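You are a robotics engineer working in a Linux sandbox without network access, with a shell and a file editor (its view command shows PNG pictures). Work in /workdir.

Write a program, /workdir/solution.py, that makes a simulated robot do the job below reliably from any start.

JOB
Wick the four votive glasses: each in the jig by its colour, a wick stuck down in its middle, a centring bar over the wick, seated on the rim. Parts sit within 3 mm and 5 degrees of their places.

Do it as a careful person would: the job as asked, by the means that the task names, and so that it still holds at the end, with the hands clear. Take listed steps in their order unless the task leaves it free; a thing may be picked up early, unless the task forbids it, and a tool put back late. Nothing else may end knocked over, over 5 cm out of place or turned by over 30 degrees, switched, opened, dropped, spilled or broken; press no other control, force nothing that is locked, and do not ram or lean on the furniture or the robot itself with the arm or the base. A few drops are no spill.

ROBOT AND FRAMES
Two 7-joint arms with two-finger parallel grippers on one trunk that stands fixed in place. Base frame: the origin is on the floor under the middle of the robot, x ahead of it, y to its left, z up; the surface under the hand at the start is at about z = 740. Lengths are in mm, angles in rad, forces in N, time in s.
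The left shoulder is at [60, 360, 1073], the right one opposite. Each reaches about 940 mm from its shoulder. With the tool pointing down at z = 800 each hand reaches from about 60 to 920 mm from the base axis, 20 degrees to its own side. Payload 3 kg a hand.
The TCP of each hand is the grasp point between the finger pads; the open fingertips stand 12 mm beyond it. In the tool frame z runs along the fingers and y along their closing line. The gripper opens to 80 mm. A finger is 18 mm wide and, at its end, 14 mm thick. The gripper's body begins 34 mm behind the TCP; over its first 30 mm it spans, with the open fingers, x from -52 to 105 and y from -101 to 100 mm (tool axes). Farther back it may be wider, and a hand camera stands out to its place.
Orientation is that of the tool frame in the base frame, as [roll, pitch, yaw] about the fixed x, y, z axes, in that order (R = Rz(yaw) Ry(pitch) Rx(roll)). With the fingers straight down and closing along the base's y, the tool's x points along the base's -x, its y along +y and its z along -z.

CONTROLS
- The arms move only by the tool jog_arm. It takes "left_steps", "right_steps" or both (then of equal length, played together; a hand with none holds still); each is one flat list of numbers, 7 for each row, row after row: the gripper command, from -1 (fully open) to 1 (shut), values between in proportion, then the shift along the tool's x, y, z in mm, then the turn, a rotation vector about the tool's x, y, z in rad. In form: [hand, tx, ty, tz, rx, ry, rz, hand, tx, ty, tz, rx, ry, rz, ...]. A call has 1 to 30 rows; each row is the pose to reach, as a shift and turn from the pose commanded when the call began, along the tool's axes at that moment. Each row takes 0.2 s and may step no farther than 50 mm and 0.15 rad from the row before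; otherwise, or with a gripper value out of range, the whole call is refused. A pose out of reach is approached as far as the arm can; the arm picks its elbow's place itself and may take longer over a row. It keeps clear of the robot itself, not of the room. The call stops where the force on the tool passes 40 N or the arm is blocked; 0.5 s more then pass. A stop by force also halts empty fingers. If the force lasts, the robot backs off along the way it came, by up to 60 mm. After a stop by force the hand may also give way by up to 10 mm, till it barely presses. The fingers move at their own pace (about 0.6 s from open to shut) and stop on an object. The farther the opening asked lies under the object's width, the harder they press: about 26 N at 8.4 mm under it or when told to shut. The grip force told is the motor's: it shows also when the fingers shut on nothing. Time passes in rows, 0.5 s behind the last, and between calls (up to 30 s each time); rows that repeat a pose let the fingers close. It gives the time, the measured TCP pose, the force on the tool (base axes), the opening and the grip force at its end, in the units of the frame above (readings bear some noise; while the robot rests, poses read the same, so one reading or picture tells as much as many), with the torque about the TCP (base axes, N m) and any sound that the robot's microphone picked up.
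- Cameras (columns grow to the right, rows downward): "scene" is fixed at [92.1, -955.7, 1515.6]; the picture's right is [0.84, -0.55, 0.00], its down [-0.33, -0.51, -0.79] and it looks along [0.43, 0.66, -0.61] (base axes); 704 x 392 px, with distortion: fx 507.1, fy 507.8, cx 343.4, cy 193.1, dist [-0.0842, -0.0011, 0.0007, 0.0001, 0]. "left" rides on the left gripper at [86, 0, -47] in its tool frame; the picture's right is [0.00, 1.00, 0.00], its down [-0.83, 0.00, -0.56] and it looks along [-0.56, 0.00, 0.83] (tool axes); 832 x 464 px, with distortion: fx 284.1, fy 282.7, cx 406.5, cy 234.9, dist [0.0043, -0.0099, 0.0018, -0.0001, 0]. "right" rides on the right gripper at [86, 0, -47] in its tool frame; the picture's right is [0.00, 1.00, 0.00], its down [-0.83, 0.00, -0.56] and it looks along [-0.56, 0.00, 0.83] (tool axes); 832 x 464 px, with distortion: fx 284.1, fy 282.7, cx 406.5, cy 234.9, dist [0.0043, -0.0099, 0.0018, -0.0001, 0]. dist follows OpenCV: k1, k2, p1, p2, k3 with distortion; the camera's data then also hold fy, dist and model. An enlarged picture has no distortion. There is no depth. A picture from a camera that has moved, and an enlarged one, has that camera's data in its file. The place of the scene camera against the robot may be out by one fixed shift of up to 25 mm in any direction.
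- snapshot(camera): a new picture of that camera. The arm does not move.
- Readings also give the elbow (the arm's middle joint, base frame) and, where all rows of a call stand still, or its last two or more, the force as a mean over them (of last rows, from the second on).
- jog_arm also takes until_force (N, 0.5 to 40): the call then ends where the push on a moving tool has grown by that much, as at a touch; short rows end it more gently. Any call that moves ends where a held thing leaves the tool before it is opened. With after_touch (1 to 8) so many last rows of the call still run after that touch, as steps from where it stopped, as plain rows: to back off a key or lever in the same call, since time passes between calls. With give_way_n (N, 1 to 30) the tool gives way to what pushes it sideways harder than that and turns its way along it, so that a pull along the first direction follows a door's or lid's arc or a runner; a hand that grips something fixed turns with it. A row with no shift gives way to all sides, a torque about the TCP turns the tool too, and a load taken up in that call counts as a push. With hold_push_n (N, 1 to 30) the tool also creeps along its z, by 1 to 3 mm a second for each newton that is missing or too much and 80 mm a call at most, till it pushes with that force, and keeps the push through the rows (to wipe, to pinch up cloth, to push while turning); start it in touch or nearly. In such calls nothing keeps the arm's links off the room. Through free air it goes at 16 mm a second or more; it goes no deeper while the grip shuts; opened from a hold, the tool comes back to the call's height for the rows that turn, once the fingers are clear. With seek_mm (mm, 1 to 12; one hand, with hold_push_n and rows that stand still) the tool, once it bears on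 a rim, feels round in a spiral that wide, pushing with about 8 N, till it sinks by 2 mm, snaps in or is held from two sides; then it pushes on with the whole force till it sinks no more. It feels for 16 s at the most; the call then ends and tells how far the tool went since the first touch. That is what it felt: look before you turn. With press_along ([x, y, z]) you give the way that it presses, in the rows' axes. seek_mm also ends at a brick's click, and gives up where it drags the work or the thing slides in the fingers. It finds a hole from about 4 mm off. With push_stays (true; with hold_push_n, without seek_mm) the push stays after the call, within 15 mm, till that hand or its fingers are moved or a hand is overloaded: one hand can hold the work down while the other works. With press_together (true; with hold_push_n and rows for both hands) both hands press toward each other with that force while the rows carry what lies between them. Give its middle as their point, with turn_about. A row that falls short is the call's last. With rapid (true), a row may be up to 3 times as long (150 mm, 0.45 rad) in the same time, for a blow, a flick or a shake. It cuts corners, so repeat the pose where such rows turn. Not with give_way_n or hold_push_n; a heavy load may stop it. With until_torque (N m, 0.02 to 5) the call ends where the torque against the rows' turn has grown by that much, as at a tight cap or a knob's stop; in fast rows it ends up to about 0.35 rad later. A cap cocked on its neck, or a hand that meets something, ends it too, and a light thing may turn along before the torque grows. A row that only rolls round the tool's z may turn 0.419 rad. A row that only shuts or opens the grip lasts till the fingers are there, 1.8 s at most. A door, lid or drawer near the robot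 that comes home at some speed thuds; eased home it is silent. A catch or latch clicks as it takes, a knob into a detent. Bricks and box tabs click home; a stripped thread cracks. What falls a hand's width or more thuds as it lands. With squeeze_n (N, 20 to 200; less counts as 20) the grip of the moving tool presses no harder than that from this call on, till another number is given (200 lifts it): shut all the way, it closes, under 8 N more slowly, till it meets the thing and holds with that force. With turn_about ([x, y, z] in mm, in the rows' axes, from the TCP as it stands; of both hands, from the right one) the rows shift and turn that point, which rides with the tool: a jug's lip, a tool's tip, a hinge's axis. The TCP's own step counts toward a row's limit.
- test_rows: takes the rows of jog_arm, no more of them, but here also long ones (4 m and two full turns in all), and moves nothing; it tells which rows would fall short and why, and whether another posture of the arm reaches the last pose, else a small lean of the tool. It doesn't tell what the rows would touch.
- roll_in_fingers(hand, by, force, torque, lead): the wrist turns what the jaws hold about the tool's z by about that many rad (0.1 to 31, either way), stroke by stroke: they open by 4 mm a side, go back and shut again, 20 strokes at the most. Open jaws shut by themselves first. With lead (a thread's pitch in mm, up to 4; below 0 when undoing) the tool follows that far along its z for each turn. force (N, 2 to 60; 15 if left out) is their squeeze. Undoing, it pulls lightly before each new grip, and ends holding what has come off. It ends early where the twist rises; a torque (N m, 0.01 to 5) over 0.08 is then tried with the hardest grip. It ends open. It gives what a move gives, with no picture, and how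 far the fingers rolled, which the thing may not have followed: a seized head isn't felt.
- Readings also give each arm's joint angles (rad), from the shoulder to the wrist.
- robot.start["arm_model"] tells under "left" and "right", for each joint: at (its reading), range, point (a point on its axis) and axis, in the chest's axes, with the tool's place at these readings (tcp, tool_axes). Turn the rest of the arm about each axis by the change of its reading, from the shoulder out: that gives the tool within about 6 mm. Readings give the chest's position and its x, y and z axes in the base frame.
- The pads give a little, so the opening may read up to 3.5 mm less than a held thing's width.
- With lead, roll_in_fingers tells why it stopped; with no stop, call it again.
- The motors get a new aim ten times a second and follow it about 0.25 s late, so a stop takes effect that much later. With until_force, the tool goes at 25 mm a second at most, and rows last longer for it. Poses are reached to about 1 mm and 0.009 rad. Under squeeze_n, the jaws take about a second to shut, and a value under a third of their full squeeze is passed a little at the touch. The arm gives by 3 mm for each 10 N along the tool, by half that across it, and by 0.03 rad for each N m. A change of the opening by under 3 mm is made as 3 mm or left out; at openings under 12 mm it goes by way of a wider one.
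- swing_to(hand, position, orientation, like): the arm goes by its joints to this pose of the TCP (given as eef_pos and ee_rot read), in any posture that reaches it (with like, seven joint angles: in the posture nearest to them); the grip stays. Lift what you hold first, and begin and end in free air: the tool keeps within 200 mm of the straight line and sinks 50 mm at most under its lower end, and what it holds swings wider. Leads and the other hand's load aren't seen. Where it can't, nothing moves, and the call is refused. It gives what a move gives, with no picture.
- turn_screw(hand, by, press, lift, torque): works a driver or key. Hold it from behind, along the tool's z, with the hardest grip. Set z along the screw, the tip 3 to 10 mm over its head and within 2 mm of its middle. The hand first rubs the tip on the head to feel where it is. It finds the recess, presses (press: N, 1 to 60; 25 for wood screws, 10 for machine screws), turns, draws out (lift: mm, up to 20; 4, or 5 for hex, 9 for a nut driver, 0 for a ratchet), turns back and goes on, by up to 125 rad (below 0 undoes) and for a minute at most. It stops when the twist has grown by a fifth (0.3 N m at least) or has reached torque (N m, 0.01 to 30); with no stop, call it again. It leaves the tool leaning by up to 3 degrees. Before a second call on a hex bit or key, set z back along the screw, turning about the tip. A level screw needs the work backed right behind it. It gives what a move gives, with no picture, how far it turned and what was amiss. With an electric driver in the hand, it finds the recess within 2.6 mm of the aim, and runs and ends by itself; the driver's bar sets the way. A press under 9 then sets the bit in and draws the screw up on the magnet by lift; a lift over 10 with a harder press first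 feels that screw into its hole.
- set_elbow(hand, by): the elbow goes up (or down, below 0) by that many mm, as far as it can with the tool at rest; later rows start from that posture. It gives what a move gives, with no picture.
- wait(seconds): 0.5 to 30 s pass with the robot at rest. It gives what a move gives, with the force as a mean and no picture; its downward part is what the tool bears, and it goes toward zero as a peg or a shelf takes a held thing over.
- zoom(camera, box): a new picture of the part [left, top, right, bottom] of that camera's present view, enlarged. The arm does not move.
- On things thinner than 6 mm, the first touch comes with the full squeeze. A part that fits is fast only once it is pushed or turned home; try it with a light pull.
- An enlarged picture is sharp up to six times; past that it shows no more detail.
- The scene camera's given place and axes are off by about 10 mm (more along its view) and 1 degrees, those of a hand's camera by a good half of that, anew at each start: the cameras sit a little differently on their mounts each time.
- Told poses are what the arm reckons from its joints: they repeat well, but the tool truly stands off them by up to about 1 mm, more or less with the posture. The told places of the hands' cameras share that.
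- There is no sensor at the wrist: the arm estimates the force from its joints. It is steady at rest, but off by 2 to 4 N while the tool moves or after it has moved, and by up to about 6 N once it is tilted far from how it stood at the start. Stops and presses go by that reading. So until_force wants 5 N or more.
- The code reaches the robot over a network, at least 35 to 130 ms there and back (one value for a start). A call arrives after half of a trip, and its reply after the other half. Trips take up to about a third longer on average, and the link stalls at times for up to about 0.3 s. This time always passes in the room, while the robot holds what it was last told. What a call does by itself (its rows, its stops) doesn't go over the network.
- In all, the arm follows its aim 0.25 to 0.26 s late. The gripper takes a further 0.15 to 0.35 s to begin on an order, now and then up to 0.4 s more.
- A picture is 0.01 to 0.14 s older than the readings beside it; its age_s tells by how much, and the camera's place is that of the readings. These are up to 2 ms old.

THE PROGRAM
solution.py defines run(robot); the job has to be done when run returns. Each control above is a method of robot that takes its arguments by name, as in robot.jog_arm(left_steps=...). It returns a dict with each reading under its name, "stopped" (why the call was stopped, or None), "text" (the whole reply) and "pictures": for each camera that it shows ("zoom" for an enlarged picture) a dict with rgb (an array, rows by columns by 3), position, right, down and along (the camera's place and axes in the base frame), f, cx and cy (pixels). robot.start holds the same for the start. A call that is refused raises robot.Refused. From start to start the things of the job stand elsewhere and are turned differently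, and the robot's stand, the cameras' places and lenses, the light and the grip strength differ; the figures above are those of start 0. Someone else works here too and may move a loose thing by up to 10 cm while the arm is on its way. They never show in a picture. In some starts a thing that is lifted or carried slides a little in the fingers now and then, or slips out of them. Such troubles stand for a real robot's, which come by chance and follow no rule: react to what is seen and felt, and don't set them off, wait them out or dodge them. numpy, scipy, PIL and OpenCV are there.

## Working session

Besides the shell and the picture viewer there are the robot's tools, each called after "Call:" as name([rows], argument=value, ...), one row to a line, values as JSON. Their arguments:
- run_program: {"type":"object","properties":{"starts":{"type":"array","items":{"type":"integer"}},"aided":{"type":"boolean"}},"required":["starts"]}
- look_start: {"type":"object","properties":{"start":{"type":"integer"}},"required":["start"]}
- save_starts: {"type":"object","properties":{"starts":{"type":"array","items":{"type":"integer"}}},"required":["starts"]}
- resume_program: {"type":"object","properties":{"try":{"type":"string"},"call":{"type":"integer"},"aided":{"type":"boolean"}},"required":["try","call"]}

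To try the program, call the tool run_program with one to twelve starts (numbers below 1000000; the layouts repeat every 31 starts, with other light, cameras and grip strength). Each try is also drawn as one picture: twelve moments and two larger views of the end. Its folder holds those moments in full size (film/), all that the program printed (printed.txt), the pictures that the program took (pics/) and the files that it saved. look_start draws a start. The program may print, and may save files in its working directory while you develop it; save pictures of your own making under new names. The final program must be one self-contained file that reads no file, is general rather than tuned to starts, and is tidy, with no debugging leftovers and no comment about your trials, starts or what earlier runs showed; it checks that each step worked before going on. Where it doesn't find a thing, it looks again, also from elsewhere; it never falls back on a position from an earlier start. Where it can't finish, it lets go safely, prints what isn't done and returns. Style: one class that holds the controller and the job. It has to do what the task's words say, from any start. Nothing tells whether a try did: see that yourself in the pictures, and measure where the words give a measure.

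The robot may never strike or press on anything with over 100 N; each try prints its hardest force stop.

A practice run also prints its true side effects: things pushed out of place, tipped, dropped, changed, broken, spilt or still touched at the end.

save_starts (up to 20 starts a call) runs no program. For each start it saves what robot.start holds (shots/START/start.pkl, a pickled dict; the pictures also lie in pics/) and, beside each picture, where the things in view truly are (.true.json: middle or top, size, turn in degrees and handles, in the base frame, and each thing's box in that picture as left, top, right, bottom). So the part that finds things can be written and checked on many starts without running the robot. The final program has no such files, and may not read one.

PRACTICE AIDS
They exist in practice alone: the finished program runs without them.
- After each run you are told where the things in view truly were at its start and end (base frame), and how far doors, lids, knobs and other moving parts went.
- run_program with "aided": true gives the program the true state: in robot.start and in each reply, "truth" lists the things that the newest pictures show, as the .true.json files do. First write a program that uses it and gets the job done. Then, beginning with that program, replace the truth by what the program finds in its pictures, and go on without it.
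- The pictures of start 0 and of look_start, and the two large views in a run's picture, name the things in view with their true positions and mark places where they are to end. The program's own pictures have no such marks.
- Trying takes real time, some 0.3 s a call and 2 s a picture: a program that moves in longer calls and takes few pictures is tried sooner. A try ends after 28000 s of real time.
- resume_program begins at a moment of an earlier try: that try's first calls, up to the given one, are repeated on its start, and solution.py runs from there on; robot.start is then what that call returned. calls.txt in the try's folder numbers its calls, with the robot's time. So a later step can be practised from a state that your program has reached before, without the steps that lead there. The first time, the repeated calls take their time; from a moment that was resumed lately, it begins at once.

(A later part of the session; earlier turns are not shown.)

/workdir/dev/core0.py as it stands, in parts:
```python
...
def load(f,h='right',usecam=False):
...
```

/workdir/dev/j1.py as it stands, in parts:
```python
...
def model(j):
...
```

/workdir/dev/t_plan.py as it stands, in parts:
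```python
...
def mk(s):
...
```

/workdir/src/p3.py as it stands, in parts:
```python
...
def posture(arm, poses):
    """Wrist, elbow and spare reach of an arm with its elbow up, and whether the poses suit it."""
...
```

```bash
cd /workdir; cat src/p2.py; cat src/p3.py
```

```text
# ---------------------------------------------------------------- finding things

def best_oblongs(layer, half, border, step, yaw_count):
    """For each cell: how well the layer fills an oblong but not its border, and at what yaw."""
    size = int((np.hypot(*half) + border[1]) / step)
    offsets = grid(*[np.arange(-size, size + 1) * step] * 2)
    yaws = np.linspace(-np.pi / 2, np.pi / 2, yaw_count, endpoint=False)
    scores = []
    for yaw in yaws:
        beyond = (np.abs(offsets @ turn(UP, yaw)[:2, :2]) - half).max(-1)
        inside, around = beyond <= 0, (beyond > border[0]) & (beyond <= border[1])
        kernel = (inside / inside.sum() - around / around.sum()).astype(np.float32)
        scores.append(cv2.filter2D(layer, -1, kernel, borderType=cv2.BORDER_REPLICATE))
    return np.max(scores, 0), yaws[np.argmax(scores, 0)]


def find_dot(view, near):
    """The centre of the round spot near a point, and how much it differs from all around it."""
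    points = level_grid(near, (38, 38), 1, near[2])
    colours, seen = colours_at(view, points)
    tints = cv2.GaussianBlur(colours[..., :2], (0, 0), 1.5)
    middle = cv2.GaussianBlur(colours[..., :2], (0, 0), 4)
    ring = np.round(circle(0, 0, 0, DOT_RADIUS + 2.5, 12)[:, :2]).astype(int)
    contrast = np.min([np.linalg.norm(np.roll(tints, shift, (0, 1)) - middle, axis=2)
                       * np.roll(seen, shift, (0, 1)) for shift in ring], 0) * seen
    inner = contrast[12:-12, 12:-12]
    i, j = np.unravel_index(inner.argmax(), inner.shape)
    return points[i + 12, j + 12], inner[i, j]


def find_dots(view, R, p):
    """The pixels of those of the jig's dots that show, given its rough frame."""
    spots = [find_dot(view, p + R @ (DOT_X, y, JIG_HEIGHT)) for y in POCKET_YS]
    dots = {i: project(view, spot) for i, (spot, contrast) in enumerate(spots) if contrast > 0.08}
    return Record(R=R, p=p, dots=dots, contrast=sum(contrast for _, contrast in spots))


def find_jig(view):
    """The wooden jig's rough frame and its dots, or None."""
    points = level_grid(WORK_CENTRE, WORK_HALF, 4, TABLE_Z + JIG_HEIGHT)
    colours, _ = colours_at(view, points)
    wood = ramp(colours[..., 0] - colours[..., 1], 0.12, 0.27) * ramp(colours[..., 0], 0.05, 0.12)
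    score, yaws = best_oblongs(wood, JIG_HALF, (0, 24), 4, 60)
    for at in peaks(score, 0.4, 30, 3):
        jig = max((find_dots(view, turn(UP, yaws[at] + flip), points[at] - JIG_HEIGHT * UP)
                   for flip in (0, np.pi)), key=lambda way: way.contrast)
        if len(jig.dots) >= 3:
            return jig
    return None


def calibrate(sightings):
    """Set a camera's mount from (view, rough jig) pairs; gives the jig as that hand finds it."""
    views = [view for view, _ in sightings]
    camera, first = views[0].camera, sightings[0][1]
    place = standing(first.p, heading(first.R))
    spread = np.array([50, 50, 0.3, 10, 10, 10, 0.02, 0.02, 0.02])

    def frame(x):
        camera.mount = x[3:].copy()
        return place(x[:3])

    def dot_misses(x):
        R, p = frame(x)
        return np.concatenate([project(view, p + R @ (DOT_X, POCKET_YS[i], JIG_HEIGHT)) - pixel
                               for view, jig in sightings for i, pixel in jig.dots.items()]
                              + [x / spread])
    x = least_squares(dot_misses, np.zeros(9), loss="soft_l1", x_scale=spread).x
    R, p = frame(refine(views, jig_outline, frame, x, spread, (5, 3, 2, 2)))
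    return Record(R=R, p=p, support=min(support([v], jig_outline, R, p) for v in views))


def dot_colours(views, jig):
    """The colours' names in the order of the pockets."""
    spots = np.array([circle(DOT_X, y, JIG_HEIGHT, 3, 8)[:, :3] for y in POCKET_YS])
    tints = sum(colours_at(view, spots @ jig.R.T + jig.p)[0].sum(1) for view in views)[:, :2]
    _, order = linear_sum_assignment(-unit(tints) @ unit(np.array(list(TINTS.values()))).T)
    return [list(TINTS)[k] for k in order]


def find_leaflet(views, jig):
    """The leaflet that stands behind the jig."""
    frame = standing(jig.p + (220, 0, 0))
    rough = fit(views[:1], leaflet_outline, frame, (170, 300, 0.42), (10, 10, 0.06))
    return fit(views, leaflet_outline, standing(rough.p, heading(rough.R)),
               (15, 15, 0.06), (3, 3, 0.015))


def find_glasses(view):
    rims = level_grid(WORK_CENTRE, WORK_HALF, 2, TABLE_Z + GLASS_HEIGHT)
    at_rim, _ = colours_at(view, rims)
    at_waist, _ = colours_at(view, rims - 45 * UP)
    radius = np.linalg.norm(grid(*[np.arange(-40, 41, 2)] * 2), axis=-1)
    disc, ring = radius < GLASS_RADIUS, (radius > GLASS_RADIUS + 2) & (radius < 38)
    for colour, tint in TINTS.items():
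        like = likeness(at_rim, tint)
        score = (0.7 * mean_over(like, disc) + 0.3 * mean_over(likeness(at_waist, tint), disc)
                 - 0.8 * mean_over(like, ring))
        for at in peaks(score, 0.25, 25, 3):
            glass = fit([view], glass_outline, standing(rims[at] - GLASS_HEIGHT * UP),
                        (16, 16), (2, 2))
            if glass.support > 0.45:
                yield Record(kind="glass", colour=colour, R=glass.R, p=glass.p,
                             merit=glass.support * score[at])


def find_wicks(view):
    feet = level_grid(WORK_CENTRE, WORK_HALF, 1.5, TABLE_Z + BOARD_HEIGHT)
    pixels = project(view, feet + TAB_HEIGHT * UP)

    def facing(field, direction):
        x, y = np.moveaxis(unit(direction), -1, 0).astype(np.float32)
        return field[..., 0] * (y * y - x * x) - field[..., 1] * 2 * x * y

    # A round tab on the board with a stem that runs straight up from its middle.
    field, (per_x, per_y) = sample(view.edges, pixels), np.gradient(pixels, axis=(0, 1))
    tab = 0
    for x, y, _, tx, ty, _ in circle(0, 0, 0, TAB_RADIUS / 1.5, 16)[:8]:
        edge = facing(field, tx * per_x + ty * per_y)
        tab = tab + sum(np.roll(edge, (round(k * x), round(k * y)), (0, 1)) for k in (-1, 1)) / 16
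    feet = np.array([feet[at] for at in peaks(tab, 0.3, 4, 60)]).reshape(-1, 3)
    stem = line((0, 0, 10), (0, 0, WICK_HEIGHT), 16)
    for foot in feet:
        upright = agreement(view, stem, np.eye(3), foot[None], 2.5 * scale_at(view, foot))[0]
        if np.median(upright) > 0.1:
            wick = fit([view], wick_outline, standing(foot), (3, 3), (1, 1))
            if wick.support > 0.45:
                yield Record(kind="wick", colour=None, R=wick.R, p=wick.p, merit=wick.support)


def bar_likeness(colours):
    """From 0 to 1: how much colours look like the bars' dark brown."""
    return (ramp(colours[..., 0], 0.08, 0.18) * ramp(colours[..., 1], 0.16, 0.08)
            * ramp(colours[..., 2], 0.25, 0.0))


def find_bars(view):
    points = level_grid(WORK_CENTRE, WORK_HALF, 2, TABLE_Z + 10)
    score, yaws = best_oblongs(bar_likeness(colours_at(view, points)[0]), BAR_HALF, (7, 15), 2, 24)
    for at in peaks(score, 0.5, 11, 10):
        bar = fit([view], bar_outline, standing(points[at] - 10 * UP, yaws[at]),
                  (9, 9, 0.2), (1.5, 1.5, 0.05))
        if bar.support > 0.45:
            yield Record(kind="bar", colour=None, R=bar.R, p=bar.p, merit=bar.support * score[at])


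# ---------------------------------------------------------------- reach and clearance

def arm_measures(model, chest):
    points, axes = np.array(model["point"]), np.array(model["axis"])
    forearm = points[4] - points[3]
    return Record(shoulder=points[1] + chest, upper=np.linalg.norm(points[3] - points[1]),
                  fore=np.linalg.norm(forearm), bend=np.arccos(abs(unit(forearm) @ axes[4])),
                  crank=np.linalg.norm(points[6] - points[5]),
                  hand=np.linalg.norm(model["tcp"] - points[6]),
                  roll_sign=-np.sign(axes[6] @ model["tool_axes"][2]), roll_range=model["range"][6])


def posture(arm, poses):
    """Wrist, elbow and spare reach of an arm with its elbow up, and whether the poses suit it."""
    def dot(a, b):
        return (a * b).sum(-1, keepdims=True)
    axes = tool_axes(poses)
    ahead, fingers = -axes[..., 0], axes[..., 2]
    flange = poses[:, :3] - arm.hand * fingers
    forearm = unit(flange - arm.shoulder)
    for _ in range(6):
        out = unit(forearm - fingers * dot(forearm, fingers))
        wrist = flange - arm.crank * out
        span = wrist - arm.shoulder
        length, way = np.sqrt(dot(span, span)), unit(span)
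        above = unit(UP - way * way[:, 2:])
        angle = np.arccos(np.clip((arm.fore ** 2 + length ** 2 - arm.upper ** 2)
                                  / (2 * arm.fore * length), -1, 1))
        forearm = np.cos(angle + arm.bend) * way - np.sin(angle + arm.bend) * above
    plain = poses[:, 3] - np.arctan2(span[:, 1], span[:, 0])
    roll = np.arctan2(dot(np.cross(ahead, out), fingers), dot(ahead, out))[:, 0]
    roll = arm.roll_sign * (plain + wrap(roll - plain))
    spare = arm.upper + arm.fore - length[:, 0]
    return Record(wrist=wrist, hinge=np.cross(fingers, out), spare=spare, roll=roll,
                  elbow=wrist - arm.fore * (np.cos(angle) * way - np.sin(angle) * above),
                  possible=(spare > 2) & (length[:, 0] > 230) & (dot(forearm, fingers)[:, 0] < 0.97)
                  & (roll > arm.roll_range[0] + 0.2) & (roll < arm.roll_range[1] - 0.2))


def balls(xs, ys, zs, radius):
    return grid(xs, ys, zs, [radius]).reshape(-1, 4).astype(float)


def hand_balls(opening):
    """Rows of [x, y, z, radius] in the tool frame that wrap the fingers, hand and camera."""
    sides = np.array([-1, 1])
    return np.vstack([
        balls((-4.5, 4.5), np.outer(sides, opening / 2 + np.array([4.5, 9.5])).ravel(), (-2, 7), 5.5),
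        balls((-4, 4), sides * (opening / 2 + 14), (-13,), 7),
        balls((-4, 4), sides * (opening / 2 + 17), (-26,), 9),
        balls((-10, 10), np.linspace(-90, 90, 11), (-49, -72, -96), 16),
        balls((-40,), (-8, 8), (-60, -75), 17),
        [(91, 0, -69, 26), (65, 0, -83, 12), (42, 0, -93, 12)],
        balls((0,), (-72, 72), (-135,), 28),
        balls((0,), (0,), (-140, -195, -250), 52)])


def thing_balls(kind):
    """The same for a thing, in its own frame."""
    if kind == "glass":
        rings = np.vstack([circle(0, 0, z, GLASS_RADIUS - 5, 14)[:, :3] for z in (5, 31, 57)])
        return np.c_[rings, np.full(len(rings), 6.0)]
    if kind == "wick":
        return np.vstack([balls((-6, 6), (-6, 6), (3,), 4), balls((0,), (0,), range(15, 92, 15), 3)])
    return balls(np.linspace(-30, 30, 7), (-3, 3), (6, 10), 7)


def gaps_to_block(points, block):
    """Distances to a block that stands on the table: an oblong grown by a radius, with a top."""
    local = (points - block.p) @ turn(UP, block.yaw)
    beyond = np.abs(local[..., :2]) - block.half
    aside = (np.linalg.norm(np.maximum(beyond, 0), axis=-1) + np.minimum(beyond.max(-1), 0)
             - block.radius)
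    over = points[..., 2] - block.top
    gaps = np.where((aside > 0) & (over > 0), np.hypot(aside, over), np.maximum(aside, over))
    if block.lean:
        before = (local[..., 2] * np.sin(block.lean)
                  - (local[..., 0] + block.half[0]) * np.cos(block.lean))
        gaps = np.maximum(gaps, before - block.radius)
    return gaps


def make_block(p, yaw, half, radius, height, lean=0.0):
    return Record(p=p, yaw=yaw, half=np.array(half), radius=radius, top=p[2] + height, lean=lean)


def blocks_of(thing):
    if thing.kind == "glass":
        return [make_block(thing.p, 0, (0, 0), GLASS_RADIUS, GLASS_HEIGHT)]
    if thing.kind == "wick":
        return [make_block(thing.p, 0, (0, 0), 4, WICK_HEIGHT)]
    return [make_block(thing.p, heading(thing.R), BAR_HALF, 0, BAR_HEIGHT)]


def grasps(thing):
    """Ways to take a thing, in groups of one width: poses, opening and a cost for each pose."""
    leans = np.radians(np.arange(-45, 36, 2.5))
    yaws = np.radians(np.arange(-270, 271, 10.0))

    def group(width, opening, yaws, point, cost=0.0, tips_at=None):
        poses = grid([0], [0], [0], yaws, leans).reshape(-1, 5)
        poses[:, :3] = point - PAD_AT[2] * tool_axes(poses)[..., 2]
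        if tips_at is not None:
            poses[:, 2] = tips_at + 12 * np.cos(poses[:, 4]) + 7 * np.abs(np.sin(poses[:, 4]))
        return Record(width=width, opening=opening, poses=poses, cost=cost)

    if thing.kind == "glass":
        point = thing.p + (GLASS_HEIGHT - 13) * UP
        return [group(2 * GLASS_RADIUS, 72, yaws, point)]
    if thing.kind == "wick":
        return [group(2 * WICK_RADIUS, 24, yaws, thing.p + (WICK_HEIGHT - 15) * UP)]
    along = heading(thing.R) + np.pi * np.arange(-2, 3)
    across = [group(2 * BAR_HALF[1], opening, along, thing.p + shift * thing.R[:, 0],
                    cost + abs(shift) / 25, thing.p[2] + BAR_BOSS + 2.2)
              for shift in (0, -14, 14) for opening, cost in ((34, 0.0), (26, 0.3))]
    return across + [group(2 * BAR_HALF[0], FULL_OPENING, along + np.pi / 2, thing.p, 1.5,
                           thing.p[2] + BAR_BOSS)]
```

```bash
cd /workdir; cat src/p4.py; cat src/dbg.py; cat dev/t_plan.py
```

```text
# ---------------------------------------------------------------- the job

class Setback(Exception):
    """A step did not work out; the job looks again and retries it."""


class VotiveJob:
    """Drives both arms and wicks the four glasses."""

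    def __init__(self, robot):
        self.robot = robot
        self.reading = start = robot.start
        self.arms = {}
        for hand in HANDS:
            arm = self.arms[hand] = arm_measures(start["arm_model"][hand], start["chest position"])
            arm.R, arm.p = self.measured(hand)
            arm.opening, arm.held, arm.jig = self.width(hand), None, None
            picture = robot.snapshot(camera=hand)["pictures"][hand]
            arm.camera = Record(offset=arm.p - tool_frame_of(picture)[1], mount=np.zeros(6))
        self.jig = self.leaflet = None
        self.loose = []
        self.pockets = []

    # ------------------------------------------------------------ moving

    def measured(self, hand):
        return (Rotation.from_euler("xyz", self.reading[f"{hand}_ee_rot"]).as_matrix(),
                np.array(self.reading[f"{hand}_eef_pos"], float))

    def width(self, hand):
        return self.reading[f"{hand}_gripper_width"]

    def pose(self, hand):
        """The pose that the hand is commanded to, with its yaw counted as the wrist is wound."""
        arm = self.arms[hand]
        span = arm.p - arm.shoulder
        wound = (np.arctan2(span[1], span[0])
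                 + arm.roll_sign * self.reading[f"{hand}_joint angles"][6])
        yaw = wound + wrap(np.arctan2(-arm.R[0, 1], arm.R[1, 1]) - wound)
        return np.r_[arm.p, yaw, np.arctan2(-arm.R[2, 0], -arm.R[2, 2])]

    def jog(self, hand, poses, **options):
        """Run through poses, one a row; gives the reason if the arm was stopped."""
        arm = self.arms[hand]
        grip = np.clip(1 - 2 * arm.opening / FULL_OPENING, -1, 1)
        poses = np.array(poses)
        while len(poses):
            turned = np.abs(poses[:30, 3:] - poses[0, 3:]).sum(1)
            batch, poses = np.split(poses, [np.count_nonzero(np.maximum.accumulate(turned) < 2.7)])
            rows = np.c_[np.full(len(batch), grip), (batch[:, :3] - arm.p) @ arm.R,
                         Rotation.from_matrix(arm.R.T @ tool_axes(batch)).as_rotvec()]
            self.reading = self.robot.jog_arm(**{f"{hand}_steps": rows.ravel().tolist()}, **options)
            self.track(hand, batch[-1])
            if self.reading["stopped"]:
                return self.reading["stopped"]
        return None

    def track(self, hand, asked):
        """Rows count from the commanded pose, which the readings tell only with some scatter."""
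        arm, (R, p) = self.arms[hand], self.measured(hand)
        shift = p - asked[:3]
        twist = Rotation.from_matrix(R @ tool_axes(asked).T).as_rotvec()
        arm.p = p if self.reading["stopped"] or np.linalg.norm(shift) > 3 else asked[:3] + shift / 2
        arm.R = R if np.linalg.norm(twist) > 0.025 else (
            Rotation.from_rotvec(twist / 5).as_matrix() @ tool_axes(asked))

    def rows_through(self, hand, corners, step):
        """Poses along straight lines through the corners, easing in and out."""
        path = np.vstack([self.pose(hand), corners])
        legs = np.diff(path, axis=0)
        effort = np.maximum(np.linalg.norm(legs[:, :3], axis=1) / step,
                            np.linalg.norm(legs[:, 3:], axis=1) / 0.13)
        marks = np.r_[0, np.cumsum(effort)]
        pace = np.r_[0.5, np.ones(max(int(np.ceil(marks[-1])) - 1, 0)), 0.5]
        at = np.cumsum(pace) / pace.sum() * marks[-1]
        return np.stack([np.interp(at, marks, column) for column in path.T], 1)

    def move(self, hand, corners, step=20.0):
        rows = self.rows_through(hand, corners, step)
        stopped = self.jog(hand, np.vstack([rows, rows[-1]]))
        self.check_hold(hand)
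        if stopped:
            raise Setback(f"the {hand} arm was stopped: {stopped}")
        if np.linalg.norm(self.measured(hand)[1] - rows[-1, :3]) > 5:
            raise Setback(f"the {hand} arm fell short")

    def lower(self, hand, depth, force=7.0):
        """Go straight down, at most by `depth`; tells whether something was touched."""
        rows = self.rows_through(hand, raised(self.pose(hand), -depth), 3.0)
        stopped = self.jog(hand, rows, until_force=force)
        self.check_hold(hand)
        return bool(stopped)

    def press(self, hand, force, **options):
        """Push straight down for a moment and ease off again; gives the push that was felt."""
        arm, pose = self.arms[hand], self.pose(hand)
        self.jog(hand, [pose] * 8, hold_push_n=force, press_along=(-arm.R[2]).tolist(), **options)
        push = self.reading[f"{hand}_contact_force"][2]
        resting = np.r_[self.measured(hand)[1], pose[3:]]
        if not options:
            resting[:2] = pose[:2]
        arm.p = resting[:3] - 0.45 * push * UP
        self.jog(hand, self.rows_through(hand, resting, 3.0))
        self.check_hold(hand)
        return push

    def set_opening(self, hand, opening):
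        self.arms[hand].opening = opening
        self.jog(hand, [self.pose(hand)] * 2)
        for _ in range(3):
            if (self.reading[f"{hand}_gripper_force"] > 5 if opening == 0
                    else abs(self.width(hand) - opening) < 3.5):
                return
            self.jog(hand, [self.pose(hand)] * 3)

    def blocks(self, without=()):
        things = self.loose + [t for pocket in self.pockets for t in pocket.parts.values()]
        found = [block for t in things if not any(t is w for w in without) for block in blocks_of(t)]
        if self.jig:
            found.append(make_block(self.jig.p, heading(self.jig.R), JIG_HALF, 0, JIG_HEIGHT))
            found.append(make_block(self.jig.p, heading(self.jig.R), (14, JIG_HALF[1] + 24), 0, 8))
        if self.leaflet:
            R, p = self.leaflet.R, self.leaflet.p
            found.append(make_block(p + R[:, 0] * LEAFLET_DEPTH / 2, heading(R),
                                    (LEAFLET_DEPTH / 2, LEAFLET_HALF), 4,
                                    LEAFLET_LENGTH * np.cos(LEAFLET_LEAN) + 6, LEAFLET_LEAN))
        return found

    def clearance(self, hand, poses, opening, without=(), held=None):
        """For each pose, the least gap of hand, forearm and held thing to all else."""
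        stance, shape = posture(self.arms[hand], poses), hand_balls(opening)
        fingertips = shape[:, 2] > -5
        if held:
            extra = thing_balls(held.kind)
            shape = np.vstack([shape, np.c_[extra[:, :3] @ held.R.T + held.p, extra[:, 3]]])
        limb = [stance.wrist + k * stance.hinge for k in (-45, 45)]
        limb += [stance.wrist + k * (stance.elbow - stance.wrist) for k in (0.2, 0.4, 0.6)]
        centres = np.concatenate([shape[:, :3] @ np.swapaxes(tool_axes(poses), 1, 2)
                                  + poses[:, None, :3], np.stack(limb, 1)], 1)
        radii = np.r_[shape[:, 3], np.full(len(limb), 66.0)]
        gaps = centres[..., 2] - TABLE_Z
        gaps[:, np.flatnonzero(fingertips)] += 20
        for block in self.blocks(without):
            gaps = np.minimum(gaps, gaps_to_block(centres, block))
        return (gaps - radii).min(1)

    def costs(self, hand, poses, opening, without=()):
        """How awkward each pose is for a hand; infinite where it is out of reach or collides."""
        arm, stance = self.arms[hand], posture(self.arms[hand], poses)
        span = poses[:, :2] - arm.shoulder[:2]
        twist = np.abs(poses[:, 3] - np.arctan2(span[:, 1], span[:, 0]))
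        cost = 3 * np.abs(poses[:, 4]) + 0.25 * twist + 0.04 * np.maximum(18 - stance.spare, 0)
        cost[~stance.possible] = np.inf
        worth = np.flatnonzero(stance.possible)
        if len(worth):
            gaps = self.clearance(hand, poses[worth], opening, without)
            cost[worth] += np.where(gaps < 1.5, np.inf, 0.1 * np.maximum(10 - gaps, 0))
        return cost

    def travel(self, hand, goal):
        """Go to a pose, rising on the way as far as the things in between call for."""
        arm, start, goal = self.arms[hand], self.pose(hand), np.array(goal, float)
        if np.abs((goal - start) * (1, 1, 1, 100, 100)).max() < 2:
            return
        count = 3 + int(max(np.linalg.norm(goal[:2] - start[:2]) / 10,
                            np.linalg.norm(goal[3:] - start[3:]) / 0.08))
        path = np.linspace(start, goal, count)
        opening = max(arm.opening, self.width(hand))
        if not arm.held and np.linalg.norm(goal[:2] - start[:2]) > 30:
            path[:, 2] = np.maximum(path[:, 2], TABLE_Z + WICK_HEIGHT + 45)
        low = np.arange(count)
        for _ in range(60):
            low = low[self.clearance(hand, path[low], opening, held=arm.held) < 13]
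            if not len(low):
                break
            path[low, 2] += 5
        heights = np.max([np.pad(path[:, 2], 2, "edge")[k:k + count] for k in range(5)], 0)
        path[:, 2] = np.minimum(np.maximum.accumulate(heights),
                                np.maximum.accumulate(heights[::-1])[::-1])
        if path[0, 2] > start[2] + 5 and start[2] < TABLE_Z + 130:
            self.move(hand, path[0], 15.0 if arm.held else 30.0)
        self.move(hand, np.vstack([path, goal]), 24.0 if arm.held else 40.0)

    def make_way_for(self, hand):
        other = HANDS[1 - HANDS.index(hand)]
        self.travel(other, HOME[other])

    # ------------------------------------------------------------ looking

    def look(self, hand, around=None, margin=40.0):
        """A view from a hand's camera: all of it, or enlarged round some points."""
        camera = self.arms[hand].camera
        if around is None:
            picture = self.robot.snapshot(camera=hand)["pictures"][hand]
            camera.wide = make_view(picture, camera, self.width(hand))
            return camera.wide
        R, p = self.measured(hand)
        wide, around = Record(**{**vars(camera.wide), "R": R, "p": p}), np.atleast_2d(around)
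        pixels = project(wide, around)
        pad = np.array([[margin * scale_at(wide, point)] for point in around])
        size = np.array(wide.image.shape[1::-1])
        low = np.clip((pixels - pad).min(0), 0, size - 80)
        high = np.clip((pixels + pad).max(0), low + 80, size)
        box = [int(k) for k in (*low, *high)]
        return make_view(self.robot.zoom(camera=hand, box=box)["pictures"]["zoom"], camera,
                         self.width(hand))

    def look_from(self, hand, pose):
        self.make_way_for(hand)
        self.travel(hand, pose)
        if self.width(hand) < FULL_OPENING - 4:
            self.set_opening(hand, FULL_OPENING)
        return self.look(hand)

    def find_fixtures(self):
        """Find the jig and the leaflet, and calibrate both cameras on the jig."""
        for shift in ((0, 0), (100, 150), (100, -200), (-60, 200)):
            view = self.look_from("right", np.add(LOOKOUTS["right"][0], (*shift, 0, 0, 0)))
            view.camera.table = table_colour(view)
            rough = find_jig(view)
            if rough:
                break
        else:
            raise Setback("the jig was not found")
        self.jig = calibrate([(view, rough)])
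        self.leaflet = find_leaflet([view], self.jig)
        views = self.calibrate_camera("right")
        self.jig = self.arms["right"].jig
        self.leaflet = find_leaflet([view], self.jig)
        self.pockets = [Record(y=y, colour=colour, parts={})
                        for y, colour in zip(POCKET_YS, dot_colours([view] + views, self.jig))]
        view = self.look_from("left", LOOKOUTS["left"][0])
        view.camera.table = table_colour(view)
        self.calibrate_camera("left")

    def calibrate_camera(self, hand):
        """Look at the jig with the hand turned three ways, and find how the camera sits."""
        arm, sightings = self.arms[hand], []
        span = (self.jig.p - arm.shoulder)[:2]
        bearing = np.arctan2(span[1], span[0])
        for height, swing in ((170, 1.15), (210, 0.9), (250, 1.3)):
            arm.camera.mount = np.zeros(6)
            for back, rise, yaw in ((20, 0, -swing), (50, -30, 0), (20, 0, swing)):
                at = arm.shoulder[:2] + unit(span) * min(np.linalg.norm(span) - back, 770)
                view = self.look_from(hand, (*at, TABLE_Z + height + rise, bearing + yaw, 0))
                rough = find_dots(view, self.jig.R, self.jig.p)
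                if len(rough.dots) >= 2:
                    sightings.append((view, rough))
            if len(sightings) >= 3:
                arm.jig = calibrate(sightings)
                if arm.jig.support > 0.5:
                    return [view for view, _ in sightings]
                sightings = []
        raise Setback(f"the {hand} camera could not be calibrated on the jig")

    def survey(self, hands=HANDS, shift=(0, 0)):
        """Look over the table and list the things that are not in the jig yet."""
        views = [self.look_from(hand, np.add(pose, (*shift, 0, 0, 0)))
                 for hand in hands for pose in LOOKOUTS[hand]]
        found = []
        for view, finder in itertools.product(views, (find_glasses, find_wicks, find_bars)):
            for thing in finder(view):
                thing.merit *= np.sqrt(scale_at(view, thing.p))
                found.append(thing)
        placed = [t for pocket in self.pockets for t in pocket.parts.values()]
        things = []
        for thing in sorted(found, key=lambda t: -t.merit):
            twins = [t for t in things if t.kind == thing.kind
                     and np.linalg.norm((t.p - thing.p)[:2]) < (40 if t.kind == "glass" else 16)]
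            if twins:
                twins[0].merit += thing.merit
            elif not self.on_fixture(thing.p):
                things.append(thing)
        self.loose = []
        for thing in sorted(things, key=lambda t: -t.merit):
            alike = [t for t in self.loose + placed
                     if (t.kind, t.colour) == (thing.kind, thing.colour)]
            if len(alike) < (1 if thing.colour else 4):
                self.loose.append(thing)

    def on_fixture(self, point):
        jig = np.abs((point - self.jig.p) @ self.jig.R)
        card = (point - self.leaflet.p) @ self.leaflet.R
        return all(jig[:2] < JIG_HALF) or (card[0] > 0 and abs(card[1]) < LEAFLET_HALF)

    def sight(self, view, thing, span=12.0):
        """Measure a thing anew near where it was seen last; tells whether it is there."""
        if thing.kind == "bar":
            found = fit([view], bar_outline, standing(thing.p, heading(thing.R)),
                        (span, span, 0.12), (1.2, 1.2, 0.04))
        else:
            shape = glass_outline if thing.kind == "glass" else wick_outline
            found = fit([view], shape, standing(thing.p), (span, span), (1, 1))
        if found.support < 0.5:
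            return False
        thing.R, thing.p = found.R, found.p
        return True

< truncated lines 301-398 >
... 241, 20.0),
                                  [0]).reshape(-1, 3)
        room = np.min([gaps_to_block(spots, block) for block in self.blocks()], 0)
        reach = np.max([np.linalg.norm((spots - self.arms[h].shoulder)[:, :2], axis=1)
                        for h in (hand, "right")], 0)
        cost = (np.linalg.norm(spots - self.arms[hand].p, axis=1) + 10 * np.maximum(95 - room, 0)
                + 5 * np.maximum(reach - 700, 0) + 5 * np.maximum(spots[:, 1] - 20, 0))
        for k in np.argsort(cost):
            pose = self.best_setting(hand, spots[k]) if room[k] > 50 else None
            if pose is not None:
                break
        else:
            raise Setback(f"there is no free place for a {held.kind}")
        self.travel(hand, raised(pose, 20))
        self.lower(hand, 26)
        thing = self.let_go(hand, 45)
        thing.p[2] = TABLE_Z
        self.loose.append(thing)
        return thing

    # ------------------------------------------------------------ the three steps

    def seat_of(self, pocket, jig):
        return jig.p + jig.R @ (POCKET_X, pocket.y, POCKET_FLOOR)

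    def aim(self, hand, spot, above):
        """Bring the held thing upright to `above` mm over a spot; gives the pose that sets it."""
        pose = self.poses_to_set(hand, spot, [self.pose(hand)[3]])[0]
        self.move(hand, raised(pose, above), 10.0)
        return pose

    def take_easiest(self, kind):
        options = [(self.best_grasp("right", t), t) for t in self.loose if t.kind == kind]
        options = [(grasp.cost + t.p[0] / 1000, t) for grasp, t in options if grasp]
        if not options:
            raise Setback(f"no {kind} was found within reach")
        self.pick("right", min(options, key=lambda option: option[0])[1])

    def seat_glass(self, pockets):
        options = []
        for pocket, glass, hand in itertools.product(pockets, self.loose, HANDS):
            if glass.colour != pocket.colour or (hand == "right" and glass.p[1] > 110):
                continue
            grasp = self.best_grasp(hand, glass)
            span = self.seat_of(pocket, self.jig) - self.arms[hand].shoulder
            direct = np.linalg.norm(span[:2]) < 780
            if grasp and (direct or hand == "left"):
                options.append((grasp.cost + glass.p[0] / 300 + (0 if direct else 0.6),
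                                pocket, glass, hand, direct))
        if not options:
            raise Setback("no glass was found within reach")
        _, pocket, glass, hand, direct = min(options, key=lambda option: option[0])
        arm = self.arms[hand]
        self.pick(hand, glass)
        seat = self.seat_of(pocket, arm.jig)
        pose = self.best_setting(hand, seat) if direct else None
        if pose is None:
            self.set_aside(hand)
            return
        depth = JIG_HEIGHT - POCKET_FLOOR
        self.travel(hand, raised(pose, depth + 18))
        view = self.look(hand)
        jig = fit([view], jig_outline, standing(arm.jig.p, heading(arm.jig.R)), (3, 3), (1, 1))
        self.sight_held(view, arm.held)
        seat = self.seat_of(pocket, jig if jig.support > 0.3 else arm.jig)
        pose = self.aim(hand, seat, depth + 5)
        self.lower(hand, depth + 12)
        if self.measured(hand)[1][2] > pose[2] + 3:
            self.press(hand, 10, seek_mm=4)
        if self.measured(hand)[1][2] > pose[2] + 9:
            raise Setback(f"the {pocket.colour} glass did not go into its pocket")
        glass = self.let_go(hand, 55)
        glass.p = seat
        if not (self.sight_rim(self.look(hand, seat + GLASS_HEIGHT * UP, 45), glass)
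                and np.linalg.norm(glass.p - seat) < 2.5):
            raise Setback(f"the {pocket.colour} glass does not sit in its pocket")
        pocket.parts["glass"] = glass

    def sight_rim(self, view, glass):
        found = fit([view], rim_outline, standing(glass.p), (4, 4), (0.5, 0.5))
        if found.support > 0.4:
            glass.p = found.p
        return found.support > 0.4

    def stick_wick(self, pockets):
        hand, pocket = "right", max(pockets, key=lambda k: self.seat_of(k, self.jig)[1])
        arm, glass = self.arms[hand], pocket.parts["glass"]
        self.take_easiest("wick")
        pose = self.best_setting(hand, glass.p + GLASS_FLOOR * UP, [glass])
        if pose is None:
            self.set_aside(hand)
            return
        depth = GLASS_HEIGHT - GLASS_FLOOR
        self.travel(hand, raised(pose, depth + 18))
        view = self.look(hand, [glass.p + GLASS_HEIGHT * UP, arm.p - 35 * UP], 34)
        if not self.sight_rim(view, glass):
            raise Setback(f"the {pocket.colour} glass is not in its pocket")
        self.sight_held(view, arm.held)
        pose = self.aim(hand, glass.p + GLASS_FLOOR * UP, depth + 6)
        self.move(hand, raised(pose, 14), 12.0)
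        if not self.lower(hand, 24, 5.5) or self.press(hand, 8) < 4:
            raise Setback("the wick did not come down on the floor of the glass")
        wick = self.let_go(hand, 45)

        # With the camera straight over the glass, its floor and the tab are in sight.
        over = np.r_[0, 0, 0, self.pose(hand)[3], -0.3]
        over[:3] = glass.p + 215 * UP - tool_axes(over) @ CAMERA_AT
        self.travel(hand, over)
        view = self.look(hand, glass.p + GLASS_HEIGHT * UP, 36)
        self.sight_rim(view, glass)
        tab = fit([view], tab_outline, standing(glass.p + GLASS_FLOOR * UP), (14, 14), (0.7, 0.7))
        wick.p = tab.p
        pocket.parts["wick"] = wick

    def lay_bar(self, pockets):
        hand, pocket = "right", max(pockets, key=lambda k: self.seat_of(k, self.jig)[1])
        arm, glass, wick = self.arms[hand], pocket.parts["glass"], pocket.parts["wick"]
        self.take_easiest("bar")
        rest = (GLASS_HEIGHT - BAR_BOSS) * UP
        pose = self.best_setting(hand, glass.p + rest, [glass, wick], heading(self.jig.R))
        if pose is None or arm.held.width > 2 * BAR_HALF[1] or abs(pose[4]) > 0.3:
            self.set_aside(hand)
            return
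        depth = GLASS_FLOOR + WICK_HEIGHT - rest[2]
        self.travel(hand, raised(pose, depth + 16))
        view = self.look(hand, [glass.p + rest, arm.p], 38)
        self.sight_held(view, arm.held)
        pose = self.aim(hand, glass.p + rest, depth + 6)
        self.lower(hand, depth + 12, 6.0)
        if abs(self.measured(hand)[1][2] - pose[2]) > 5:
            raise Setback("the bar did not go down over the wick")
        bar = self.let_go(hand, 50)
        bar.p[2] = glass.p[2] + rest[2]
        view = self.look(hand, [bar.p, wick.p + WICK_HEIGHT * UP], 42)
        self.sight(view, bar, 5)
        pocket.parts["bar"] = bar

    def recover(self):
        for hand in HANDS:
            if self.pose(hand)[2] < TABLE_Z + 130:
                self.move(hand, raised(self.pose(hand), 40), 10.0)
            if self.arms[hand].held:
                self.set_aside(hand)

    def work(self):
        self.find_fixtures()
        self.survey()
        steps = (self.seat_glass, self.stick_wick, self.lay_bar)
        for done, step in enumerate(steps):
            setbacks = 0
            for _ in range(16):
                pockets = [pocket for pocket in self.pockets if len(pocket.parts) == done]
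                if not pockets or setbacks > 3:
                    break
                try:
                    step(pockets)
                except Setback as setback:
                    print(f"Looking again: {setback}.")
                    setbacks += 1
                    self.recover()
                    self.survey()

    def run(self):
        try:
            self.work()
        except (Setback, self.robot.Refused) as trouble:
            print(f"Giving up: {trouble}.")
        for hand in HANDS:
            self.travel(hand, HOME[hand])
        for pocket in self.pockets:
            missing = [kind for kind in ("glass", "wick", "bar") if kind not in pocket.parts]
            if missing:
                print(f"Not done at the {pocket.colour} pocket: {', '.join(missing)}.")


def run(robot):
    VotiveJob(robot).run()


# ---- development wrapper (not part of the final program)
import pickle as _pk, time as _time, traceback as _tb
np.set_printoptions(precision=2, suppress=True, linewidth=250)
_S = Record(log=None, calls=0, t=0, views=[], job=None, truth=None)
def _log(*a):
    print(f"[{_S.calls} {_S.t:.0f}s]", *a, file=_S.log, flush=True)
class _Proxy:
    def __init__(s, r): s._r = r; s.start = r.start; s.Refused = r.Refused
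    def __getattr__(s, n):
        def f(**kw):
            _S.calls += 1
            r = getattr(s._r, n)(**kw)
            _S.t = r.get('time_s', _S.t)
            if n in ('snapshot', 'zoom'): _S.truth = r.get('truth')
            else:
                x = [l for l in r['text'].split('\n') if not l.startswith(('left_', 'right_', 'chest', 'time', 'right joints', 'left joints'))]
                h = 'left' if 'left_steps' in kw else 'right'
                o = {k: v for k, v in kw.items() if not k.endswith(('steps', 'along'))}
                _log('  jog', h, len(kw.get(h + '_steps', [])) // 7, o or '', r.get(h + '_eef_pos'), 'F', r.get(h + '_contact_force'), 'w', r.get(h + '_gripper_width'), r.get(h + '_gripper_force'), 'q', np.array(r.get(h + '_joint angles')), *[('TOUCH' if 'as much as was asked' in l else 'MSG ' + l) for l in x])
            return r
        return f
_mv = make_view
def make_view(picture, camera, opening):
    v = _mv(picture, camera, opening); v.n = _S.calls
    _S.views.append(dict(n=_S.calls, pic={k: x for k, x in picture.items() if k != 'rgb'}, offset=camera.offset, mount=camera.mount.copy(), table=getattr(camera, 'table', None), opening=opening, truth=_S.truth,
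        hand=[h for h in HANDS if _S.job.arms[h].camera is camera][0], held={h: a.held and dict(vars(a.held)) for h, a in _S.job.arms.items()}))
    v.truth = _S.truth
    return v
def _true(v, kind, R, p):
    T = [t for t in (getattr(v, 'truth', None) or []) if kind in t['name']]
    if not T: return ''
    c = p + R[:, 2] * {'glass': 31, 'wick': 46, 'bar': 8}[kind]
    t = min(T, key=lambda t: np.linalg.norm(c - t['centre']))
    return f"ERR {c - t['centre']} truetilt {t['tilt']}" + (f" dyaw {np.degrees(wrap(heading(R) - np.radians(t['yaw']), np.pi)):.1f}" if kind == 'bar' else '')
_fit = fit
def fit(views, shape, frame, spans, steps, *a, **k):
    import sys
    r = _fit(views, shape, frame, spans, steps, *a, **k)
    who = sys._getframe(1).f_code.co_name
    if not who.startswith('find'):
        n = shape.__name__.split('_')[0]; kind = {'rim': 'glass', 'tab': 'wick'}.get(n, n)
        _log(' fit', who, n, 'x', r.x, 'p', r.p, 'tilt %.1f yaw %.1f' % (np.degrees(np.arccos(min(1, r.R[2, 2]))), np.degrees(heading(r.R))), 'sup %.2f' % r.support, _true(views[0], kind, r.R, r.p) if kind in ('glass', 'wick', 'bar') else '')
    return r
_cal = calibrate
def calibrate(s):
    r = _cal(s); m = s[0][0].camera.mount
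    _log('calib', [len(j.dots) for _, j in s], m[:3], np.degrees(m[3:]), 'jig', r.p, '%.2f' % np.degrees(heading(r.R)), 'sup %.2f' % r.support); return r
def _d(x):
    if isinstance(x, Record): return f"{getattr(x, 'colour', '') or ''}{getattr(x, 'kind', '')}{getattr(x, 'p', '')}" if not hasattr(x, 'image') else 'view'
    if isinstance(x, (list, tuple)): return '[' + ' '.join(map(_d, x)) + ']'
    return str(x)
def _wrap(n):
    f = getattr(VotiveJob, n)
    def g(self, *a, **k):
        _log('>', n, *map(_d, a))
        try: r = f(self, *a, **k)
        except Setback as e:
            if not hasattr(e, 'seen'): _log('SETBACK', n, e); e.seen = 1
            raise
        if n == 'survey': _log('found', *[f"{_d(t)}{'' if t.R[2,2]>.9 else 'LYING'}{getattr(t,'merit',0):.2f}" for t in sorted(self.loose, key=lambda t: t.kind)])
        if n == 'pick': _log('picked', self.pose(a[0]), 'held', self.arms[a[0]].held.p, 'w', self.width(a[0]))
        return r
    setattr(VotiveJob, n, g)
for _n in 'survey pick set_aside seat_glass stick_wick lay_bar recover let_go press inspect'.split():
    if hasattr(VotiveJob, _n): _wrap(_n)
_trk = VotiveJob.track
def _track(self, hand, asked):
    R, p = self.measured(hand)
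    _S.inno.append(np.r_[_S.calls, p - asked[:3], Rotation.from_matrix(R @ tool_axes(asked).T).as_rotvec(), bool(self.reading['stopped']), posture(self.arms[hand], asked[None]).roll[0] - self.reading[hand + '_joint angles'][6], posture(self.arms[hand], asked[None]).spare[0]])
    _trk(self, hand, asked)
VotiveJob.track = _track
def run(robot):
    _S.log = open('log.txt', 'w'); _S.inno = []; t0 = _time.time(); c0 = _time.process_time()
    try:
        _S.job = VotiveJob(_Proxy(robot)); _S.job.run()
    except Exception:
        _log(_tb.format_exc()); raise
    finally:
        j = _S.job
        _log('END', sum(len(k.parts) for k in j.pockets), 'real %.0f cpu %.0f' % (_time.time() - t0, _time.process_time() - c0))
        _pk.dump(dict(views=_S.views, inno=np.array(_S.inno), jig=j.jig and (j.jig.R, j.jig.p), leaflet=j.leaflet and (j.leaflet.R, j.leaflet.p), mounts={h: a.camera.mount for h, a in j.arms.items()}, tables={h: getattr(a.camera, 'table', None) for h, a in j.arms.items()},
                 parts=[{n: (t.R, t.p) for n, t in k.parts.items()} for k in j.pockets]), open('dbg.pkl', 'wb'))
import sys; sys.path.insert(0,'.')
for k in '1234': exec(open(f'src/p{k}.py').read())
import pickle,json,time
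np.set_printoptions(precision=2,suppress=True,linewidth=200)
def mk(s):
    d=pickle.load(open(f'shots/{s}/start.pkl','rb'))
    job=VotiveJob(Record(start=d,snapshot=lambda camera:d))
    cam=job.arms['right'].camera; v=make_view(d['pictures']['right'],cam,80); cam.table=table_colour(v)
    job.jig=calibrate([(v,find_jig(v))]); job.leaflet=find_leaflet([v],job.jig)
    T={(t['name'],tuple(t['centre'])):t for c in ('scene','left','right') for t in json.load(open(f'shots/{s}/pics/000_{c}.true.json'))['things']}
    for t in T.values():
        k=t['name'].split()[-1]
        if k in('glass','wick','bar'): job.loose.append(Record(kind=k,colour=t['name'].split()[0] if k=='glass' else None,R=turn(UP,np.radians(t['yaw'])),p=np.r_[t['centre'][:2],t['foot_top_z'][0]]))
    return job
if __name__=='__main__':
  for s in range(31):
    job=mk(s); o=[]
    for kind in ('glass','wick','bar'):
        h='left' if kind=='glass' else 'right'
        for t in sorted([t for t in job.loose if t.kind==kind],key=lambda t:t.p[0]):
            t0=time.time(); g=job.best_grasp(h,t)
            if g is None: o.append(f'{kind}{t.p[:2]} NONE')
            elif g.cost>1.3: o.append(f'{kind} w{g.width:.0f} y{np.degrees(g.pose[3]):.0f} l{np.degrees(g.pose[4]):.0f} sp{posture(job.arms[h],g.pose[None]).spare[0]:.0f} c{job.clearance(h,g.pose[None],g.opening,[t])[0]:.0f}')
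            job.loose=[x for x in job.loose if x is not t]
        job.pockets=[Record(y=y,parts={k:Record(kind=k,R=np.eye(3),p=job.jig.p+(8,y,z)) for k,z in (('glass',8),('wick',14))}) for y in POCKET_YS]
    if o: print(s,*o,sep=' | ')
```

```bash
cd /workdir; sed -n 296,402p src/p4.py
```

```text
        if found.support < 0.5:
            return False
        thing.R, thing.p = found.R, found.p
        return True

    def sight_held(self, view, held):
        """Measure how a thing sits in the fingers, where it can slide and swing."""
        def frame(x):
            swing = turn((0, 1, 0), x[..., 2])
            p = PAD_AT + swing @ (held.p - PAD_AT) + x[..., [0, 3, 1]]
            return view.R @ swing @ held.R, view.p + p @ view.R.T
        shape, spans, steps = {
            "glass": (glass_outline, (6, 12, 0.25, 0.9), (1.5, 1.5, 0.04, 2)),
            "wick": (wick_outline, (0.49, 12, 0.3, 0.9), (1, 1.5, 0.012, 2)),
            "bar": (bar_outline, (12, 6, 0.25, 0.9), (1.2, 1.2, 0.04, 2))}[held.kind]
        found = fit([view], shape, frame, spans, steps)
        if found.support < 0.45:
            raise Setback(f"the {held.kind} has shifted too far in the fingers")
        held.R, held.p = view.R.T @ found.R, (found.p - view.p) @ view.R

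    # ------------------------------------------------------------ taking and leaving

    def best_grasp(self, hand, thing):
        best = None
        for group in grasps(thing):
            cost = self.costs(hand, group.poses, group.opening, [thing]) + group.cost
            if cost.min() < (best.cost if best else np.inf):
                best = Record(pose=group.poses[cost.argmin()], cost=cost.min(),
                              width=group.width, opening=group.opening)
        return best

    def pick(self, hand, thing):
        arm = self.arms[hand]
        self.make_way_for(hand)
        hover = 38 if thing.kind == "bar" else 46
        for looks in range(4):
            grasp = self.best_grasp(hand, thing)
            if grasp is None:
                raise Setback(f"the {hand} hand cannot get at a {thing.kind}")
            above = raised(grasp.pose, hover)
            if looks and np.abs((above - self.pose(hand)) * (1, 1, 1, 30, 30)).max() < 7:
                break
            self.travel(hand, above)
            if abs(self.width(hand) - grasp.opening) > 3:
                self.set_opening(hand, grasp.opening)
            view = self.look(hand, [thing.p, grasp.pose[:3]], 30 if thing.kind == "wick" else 48)
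            if not self.sight(view, thing):
                raise Setback(f"a {thing.kind} is no longer where it was seen")
        self.move(hand, raised(above, -14))
        if self.lower(hand, hover - 14, 8.0) and self.pose(hand)[2] > grasp.pose[2] + 2:
            raise Setback(f"the fingers met something beside a {thing.kind}")
        self.set_opening(hand, 0)
        if not max(grasp.width - 4, 0.4) < self.width(hand) < grasp.width + 1.5:
            self.set_opening(hand, grasp.opening)
            raise Setback(f"the fingers did not close on the {thing.kind}")

        # Shutting the fingers has centred and squared the thing between them.
        R, p = self.measured(hand)
        yaw = self.pose(hand)[3]
        square = turn(UP, wrap(yaw - heading(thing.R), np.pi / 2))
        self.loose = [t for t in self.loose if t is not thing]
        arm.held = Record(kind=thing.kind, colour=thing.colour, R=arm.R.T @ square @ thing.R,
                          p=(thing.p - p) @ R * (1, 0, 1), width=grasp.width)

    def check_hold(self, hand):
        held = self.arms[hand].held
        if held and self.width(hand) < max(held.width - 6, 0.4):
            self.arms[hand].held = None
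            raise Setback(f"a {held.kind} slipped out of the fingers")

    def poses_to_set(self, hand, spot, yaws):
        """The poses that stand the held thing upright on a spot, one for each yaw of the hand."""
        held = self.arms[hand].held
        poses = grid([0], [0], [0], yaws, [np.arctan2(-held.R[0, 2], -held.R[2, 2])]).reshape(-1, 5)
        poses[:, :3] = spot - tool_axes(poses) @ held.p
        return poses

    def release_opening(self, hand):
        return min(self.arms[hand].held.width + 12, FULL_OPENING)

    def best_setting(self, hand, spot, without=(), facing=None):
        """The best of those poses, or None; `facing` is the heading that the thing must have."""
        yaws = np.radians(np.arange(-270, 271, 10.0))
        if facing is not None:
            level = tool_axes(self.poses_to_set(hand, spot, [0])[0]) @ self.arms[hand].held.R
            yaws = wrap(facing - heading(level), np.pi) + np.pi * np.arange(-1, 2)
        poses = self.poses_to_set(hand, spot, yaws)
        cost = self.costs(hand, poses, self.release_opening(hand), without)
        return poses[cost.argmin()] if np.isfinite(cost.min()) else None

    def let_go(self, hand, rise):
        """Open the fingers and rise clear; gives the thing as it was left."""
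        arm, (R, p), opening = self.arms[hand], self.measured(hand), self.release_opening(hand)
        held, arm.held = arm.held, None
        self.set_opening(hand, opening)
        self.move(hand, raised(self.pose(hand), rise), 12.0)
        return Record(kind=held.kind, colour=held.colour, R=turn(UP, heading(R @ held.R)),
                      p=p + R @ held.p)

    def set_aside(self, hand):
        """Stand the held thing on free table before the jig, where the right hand reaches it."""
        held = self.arms[hand].held
        spots = self.jig.p + grid(np.arange(-190, -100, 20.0), np.arange(-240, 241, 20.0),
                                  [0]).reshape(-1, 3)
        room = np.min([gaps_to_block(spots, block) for block in self.blocks()], 0)
        reach = np.max([np.linalg.norm((spots - self.arms[h].shoulder)[:, :2], axis=1)
                        for h in (hand, "right")], 0)
```

```bash
cd /workdir; cat > dev/t_reach.py <<'EOF'
import sys; sys.path.insert(0,'dev')
from t_plan import *
job=mk(24)
arm=job.arms['right']
print({k:v for k,v in vars(arm).items() if k not in('camera',)})
d=pickle.load(open('shots/24/start.pkl','rb'))
m=d['arm_model']['right']
for k in m: print(k, np.array(m[k]))
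for flip in (0,1):
  for lean in (0,10,20,30,40,45):
    rs=np.arange(700,960,2.)
    az=-0.5
    P=np.array([[arm.shoulder[0]+r*np.cos(az),arm.shoulder[1]+r*np.sin(az),758,az+flip*np.pi,np.radians(lean)*(1-2*flip)] for r in rs])
    st=posture(arm,P)
    print(flip,lean,rs[st.possible].max() if st.possible.any() else None, rs[st.spare>2].max(), st.roll[0])
EOF
python3 dev/t_reach.py
```

```text
{'shoulder': array([  60.1, -360.1, 1073.1]), 'upper': np.float64(326.5980710292086), 'fore': np.float64(392.81381085700133), 'bend': np.float64(0.2118898821822208), 'crank': np.float64(138.57972434667343), 'hand': np.float64(100.0000499999875), 'roll_sign': np.float64(-1.0), 'roll_range': [-3.64774, 2.07694], 'R': array([[-1., -0.,  0.],
       [-0.,  1., -0.],
       [ 0., -0., -1.]]), 'p': array([ 548.8, -220.5, 1085.9]), 'opening': 80.0, 'held': None, 'jig': None}
at [ 0.17 -0.13  0.1   2.18  0.01  1.09  0.27]
range [[-2.86  2.86]
 [-1.73  1.73]
 [-2.86  2.86]
 [ 0.1   3.04]
 [-2.86  2.86]
 [-0.58  3.12]
 [-3.65  2.08]]
point [[  60.  -360.     0. ]
 [  60.  -360.     0. ]
 [  20.3 -367.   313.4]
 [  99.  -344.7  323.9]
 [ 464.  -243.4  219.9]
 [ 464.  -243.4  219.9]
 [ 548.8 -220.1  112.8]]
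axis [[ 0.    0.    1.  ]
 [-0.17  0.98  0.  ]
 [-0.13 -0.02  0.99]
 [-0.27  0.96 -0.01]
 [ 0.86  0.23 -0.46]
 [-0.26  0.96 -0.  ]
 [-0.   -0.   -1.  ]]
slides [False False False False False False False]
tcp [ 548.8 -220.2   12.8]
tool_axes [[-1.  0.  0.]
 [ 0.  1. -0.]
 [-0. -0. -1.]]
0 0 822.0 822.0 1.1102230246251565e-16
0 10 828.0 828.0 5.551115123125783e-17
0 20 828.0 828.0 3.206324095117452e-12
0 30 822.0 822.0 3.141592653589793
0 40 None 808.0 3.141592653589793Traceback (most recent call last):
  File "/workdir/dev/t_reach.py", line 15, in <module>
    print(flip,lean,rs[st.possible].max() if st.possible.any() else None, rs[st.spare>2].max(), st.roll[0])
                                                                          ~~~~~~~~~~~~~~~~~~^^
    return umr_maximum(a, axis, None, out, keepdims, initial, where)
ValueError: zero-size array to reduction operation maximum which has no identity
```

```bash
cd /workdir; python3 - <<'EOF'
s=open('src/p3.py').read()
s=s.replace('''    forearm = points[4] - points[3]
''','''    forearm, hand = points[4] - points[3], model["tcp"] - points[5]
''')
s=s.replace('''                  crank=np.linalg.norm(points[6] - points[5]),
                  hand=np.linalg.norm(model["tcp"] - points[6]),
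''','''                  crank=np.linalg.norm(np.cross(hand, axes[6])), hand=abs(hand @ axes[6]),
''')
open('src/p3.py','w').write(s)
EOF
python3 dev/t_reach.py | tail -12; python3 dev/t_plan.py
```

```text
0 0 796.0 796.0 -0.0
0 10 828.0 828.0 1.1102230246251565e-16
0 20 854.0 854.0 2.220446049250313e-16
0 30 874.0 874.0 3.141592653589793
0 40 884.0 884.0 3.141592653589793
0 45 None 886.0 -3.1415926535897865
1 0 796.0 796.0 -3.141592653589793
1 10 828.0 828.0 -3.141592653589793
1 20 854.0 854.0 -3.1415926535897927
1 30 874.0 874.0 -4.440892098500626e-16
1 40 884.0 884.0 -0.0
1 45 792.0 886.0 -6.283185307179582
5 | glass w54 y-50 l22 sp25 c10
6 | bar w72 y-21 l22 sp20 c21
7 | bar w18 y-16 l28 sp9 c13
8 | bar w72 y-12 l10 sp19 c22
12 | bar w18 y13 l28 sp11 c13
14 | bar w72 y-7 l15 sp19 c22
15 | bar w72 y-1 l28 sp10 c11
16 | glass w54 y-30 l28 sp16 c24
19 | bar w72 y20 l28 sp11 c11
20 | bar[ 825. -623.] NONE
24 | bar w72 y-43 l28 sp4 c11 | bar w18 y56 l25 sp3 c18
26 | bar w72 y141 l-40 sp3 c18
27 | glass w54 y-30 l35 sp5 c10
29 | bar w18 y-77 l10 sp2 c24
```

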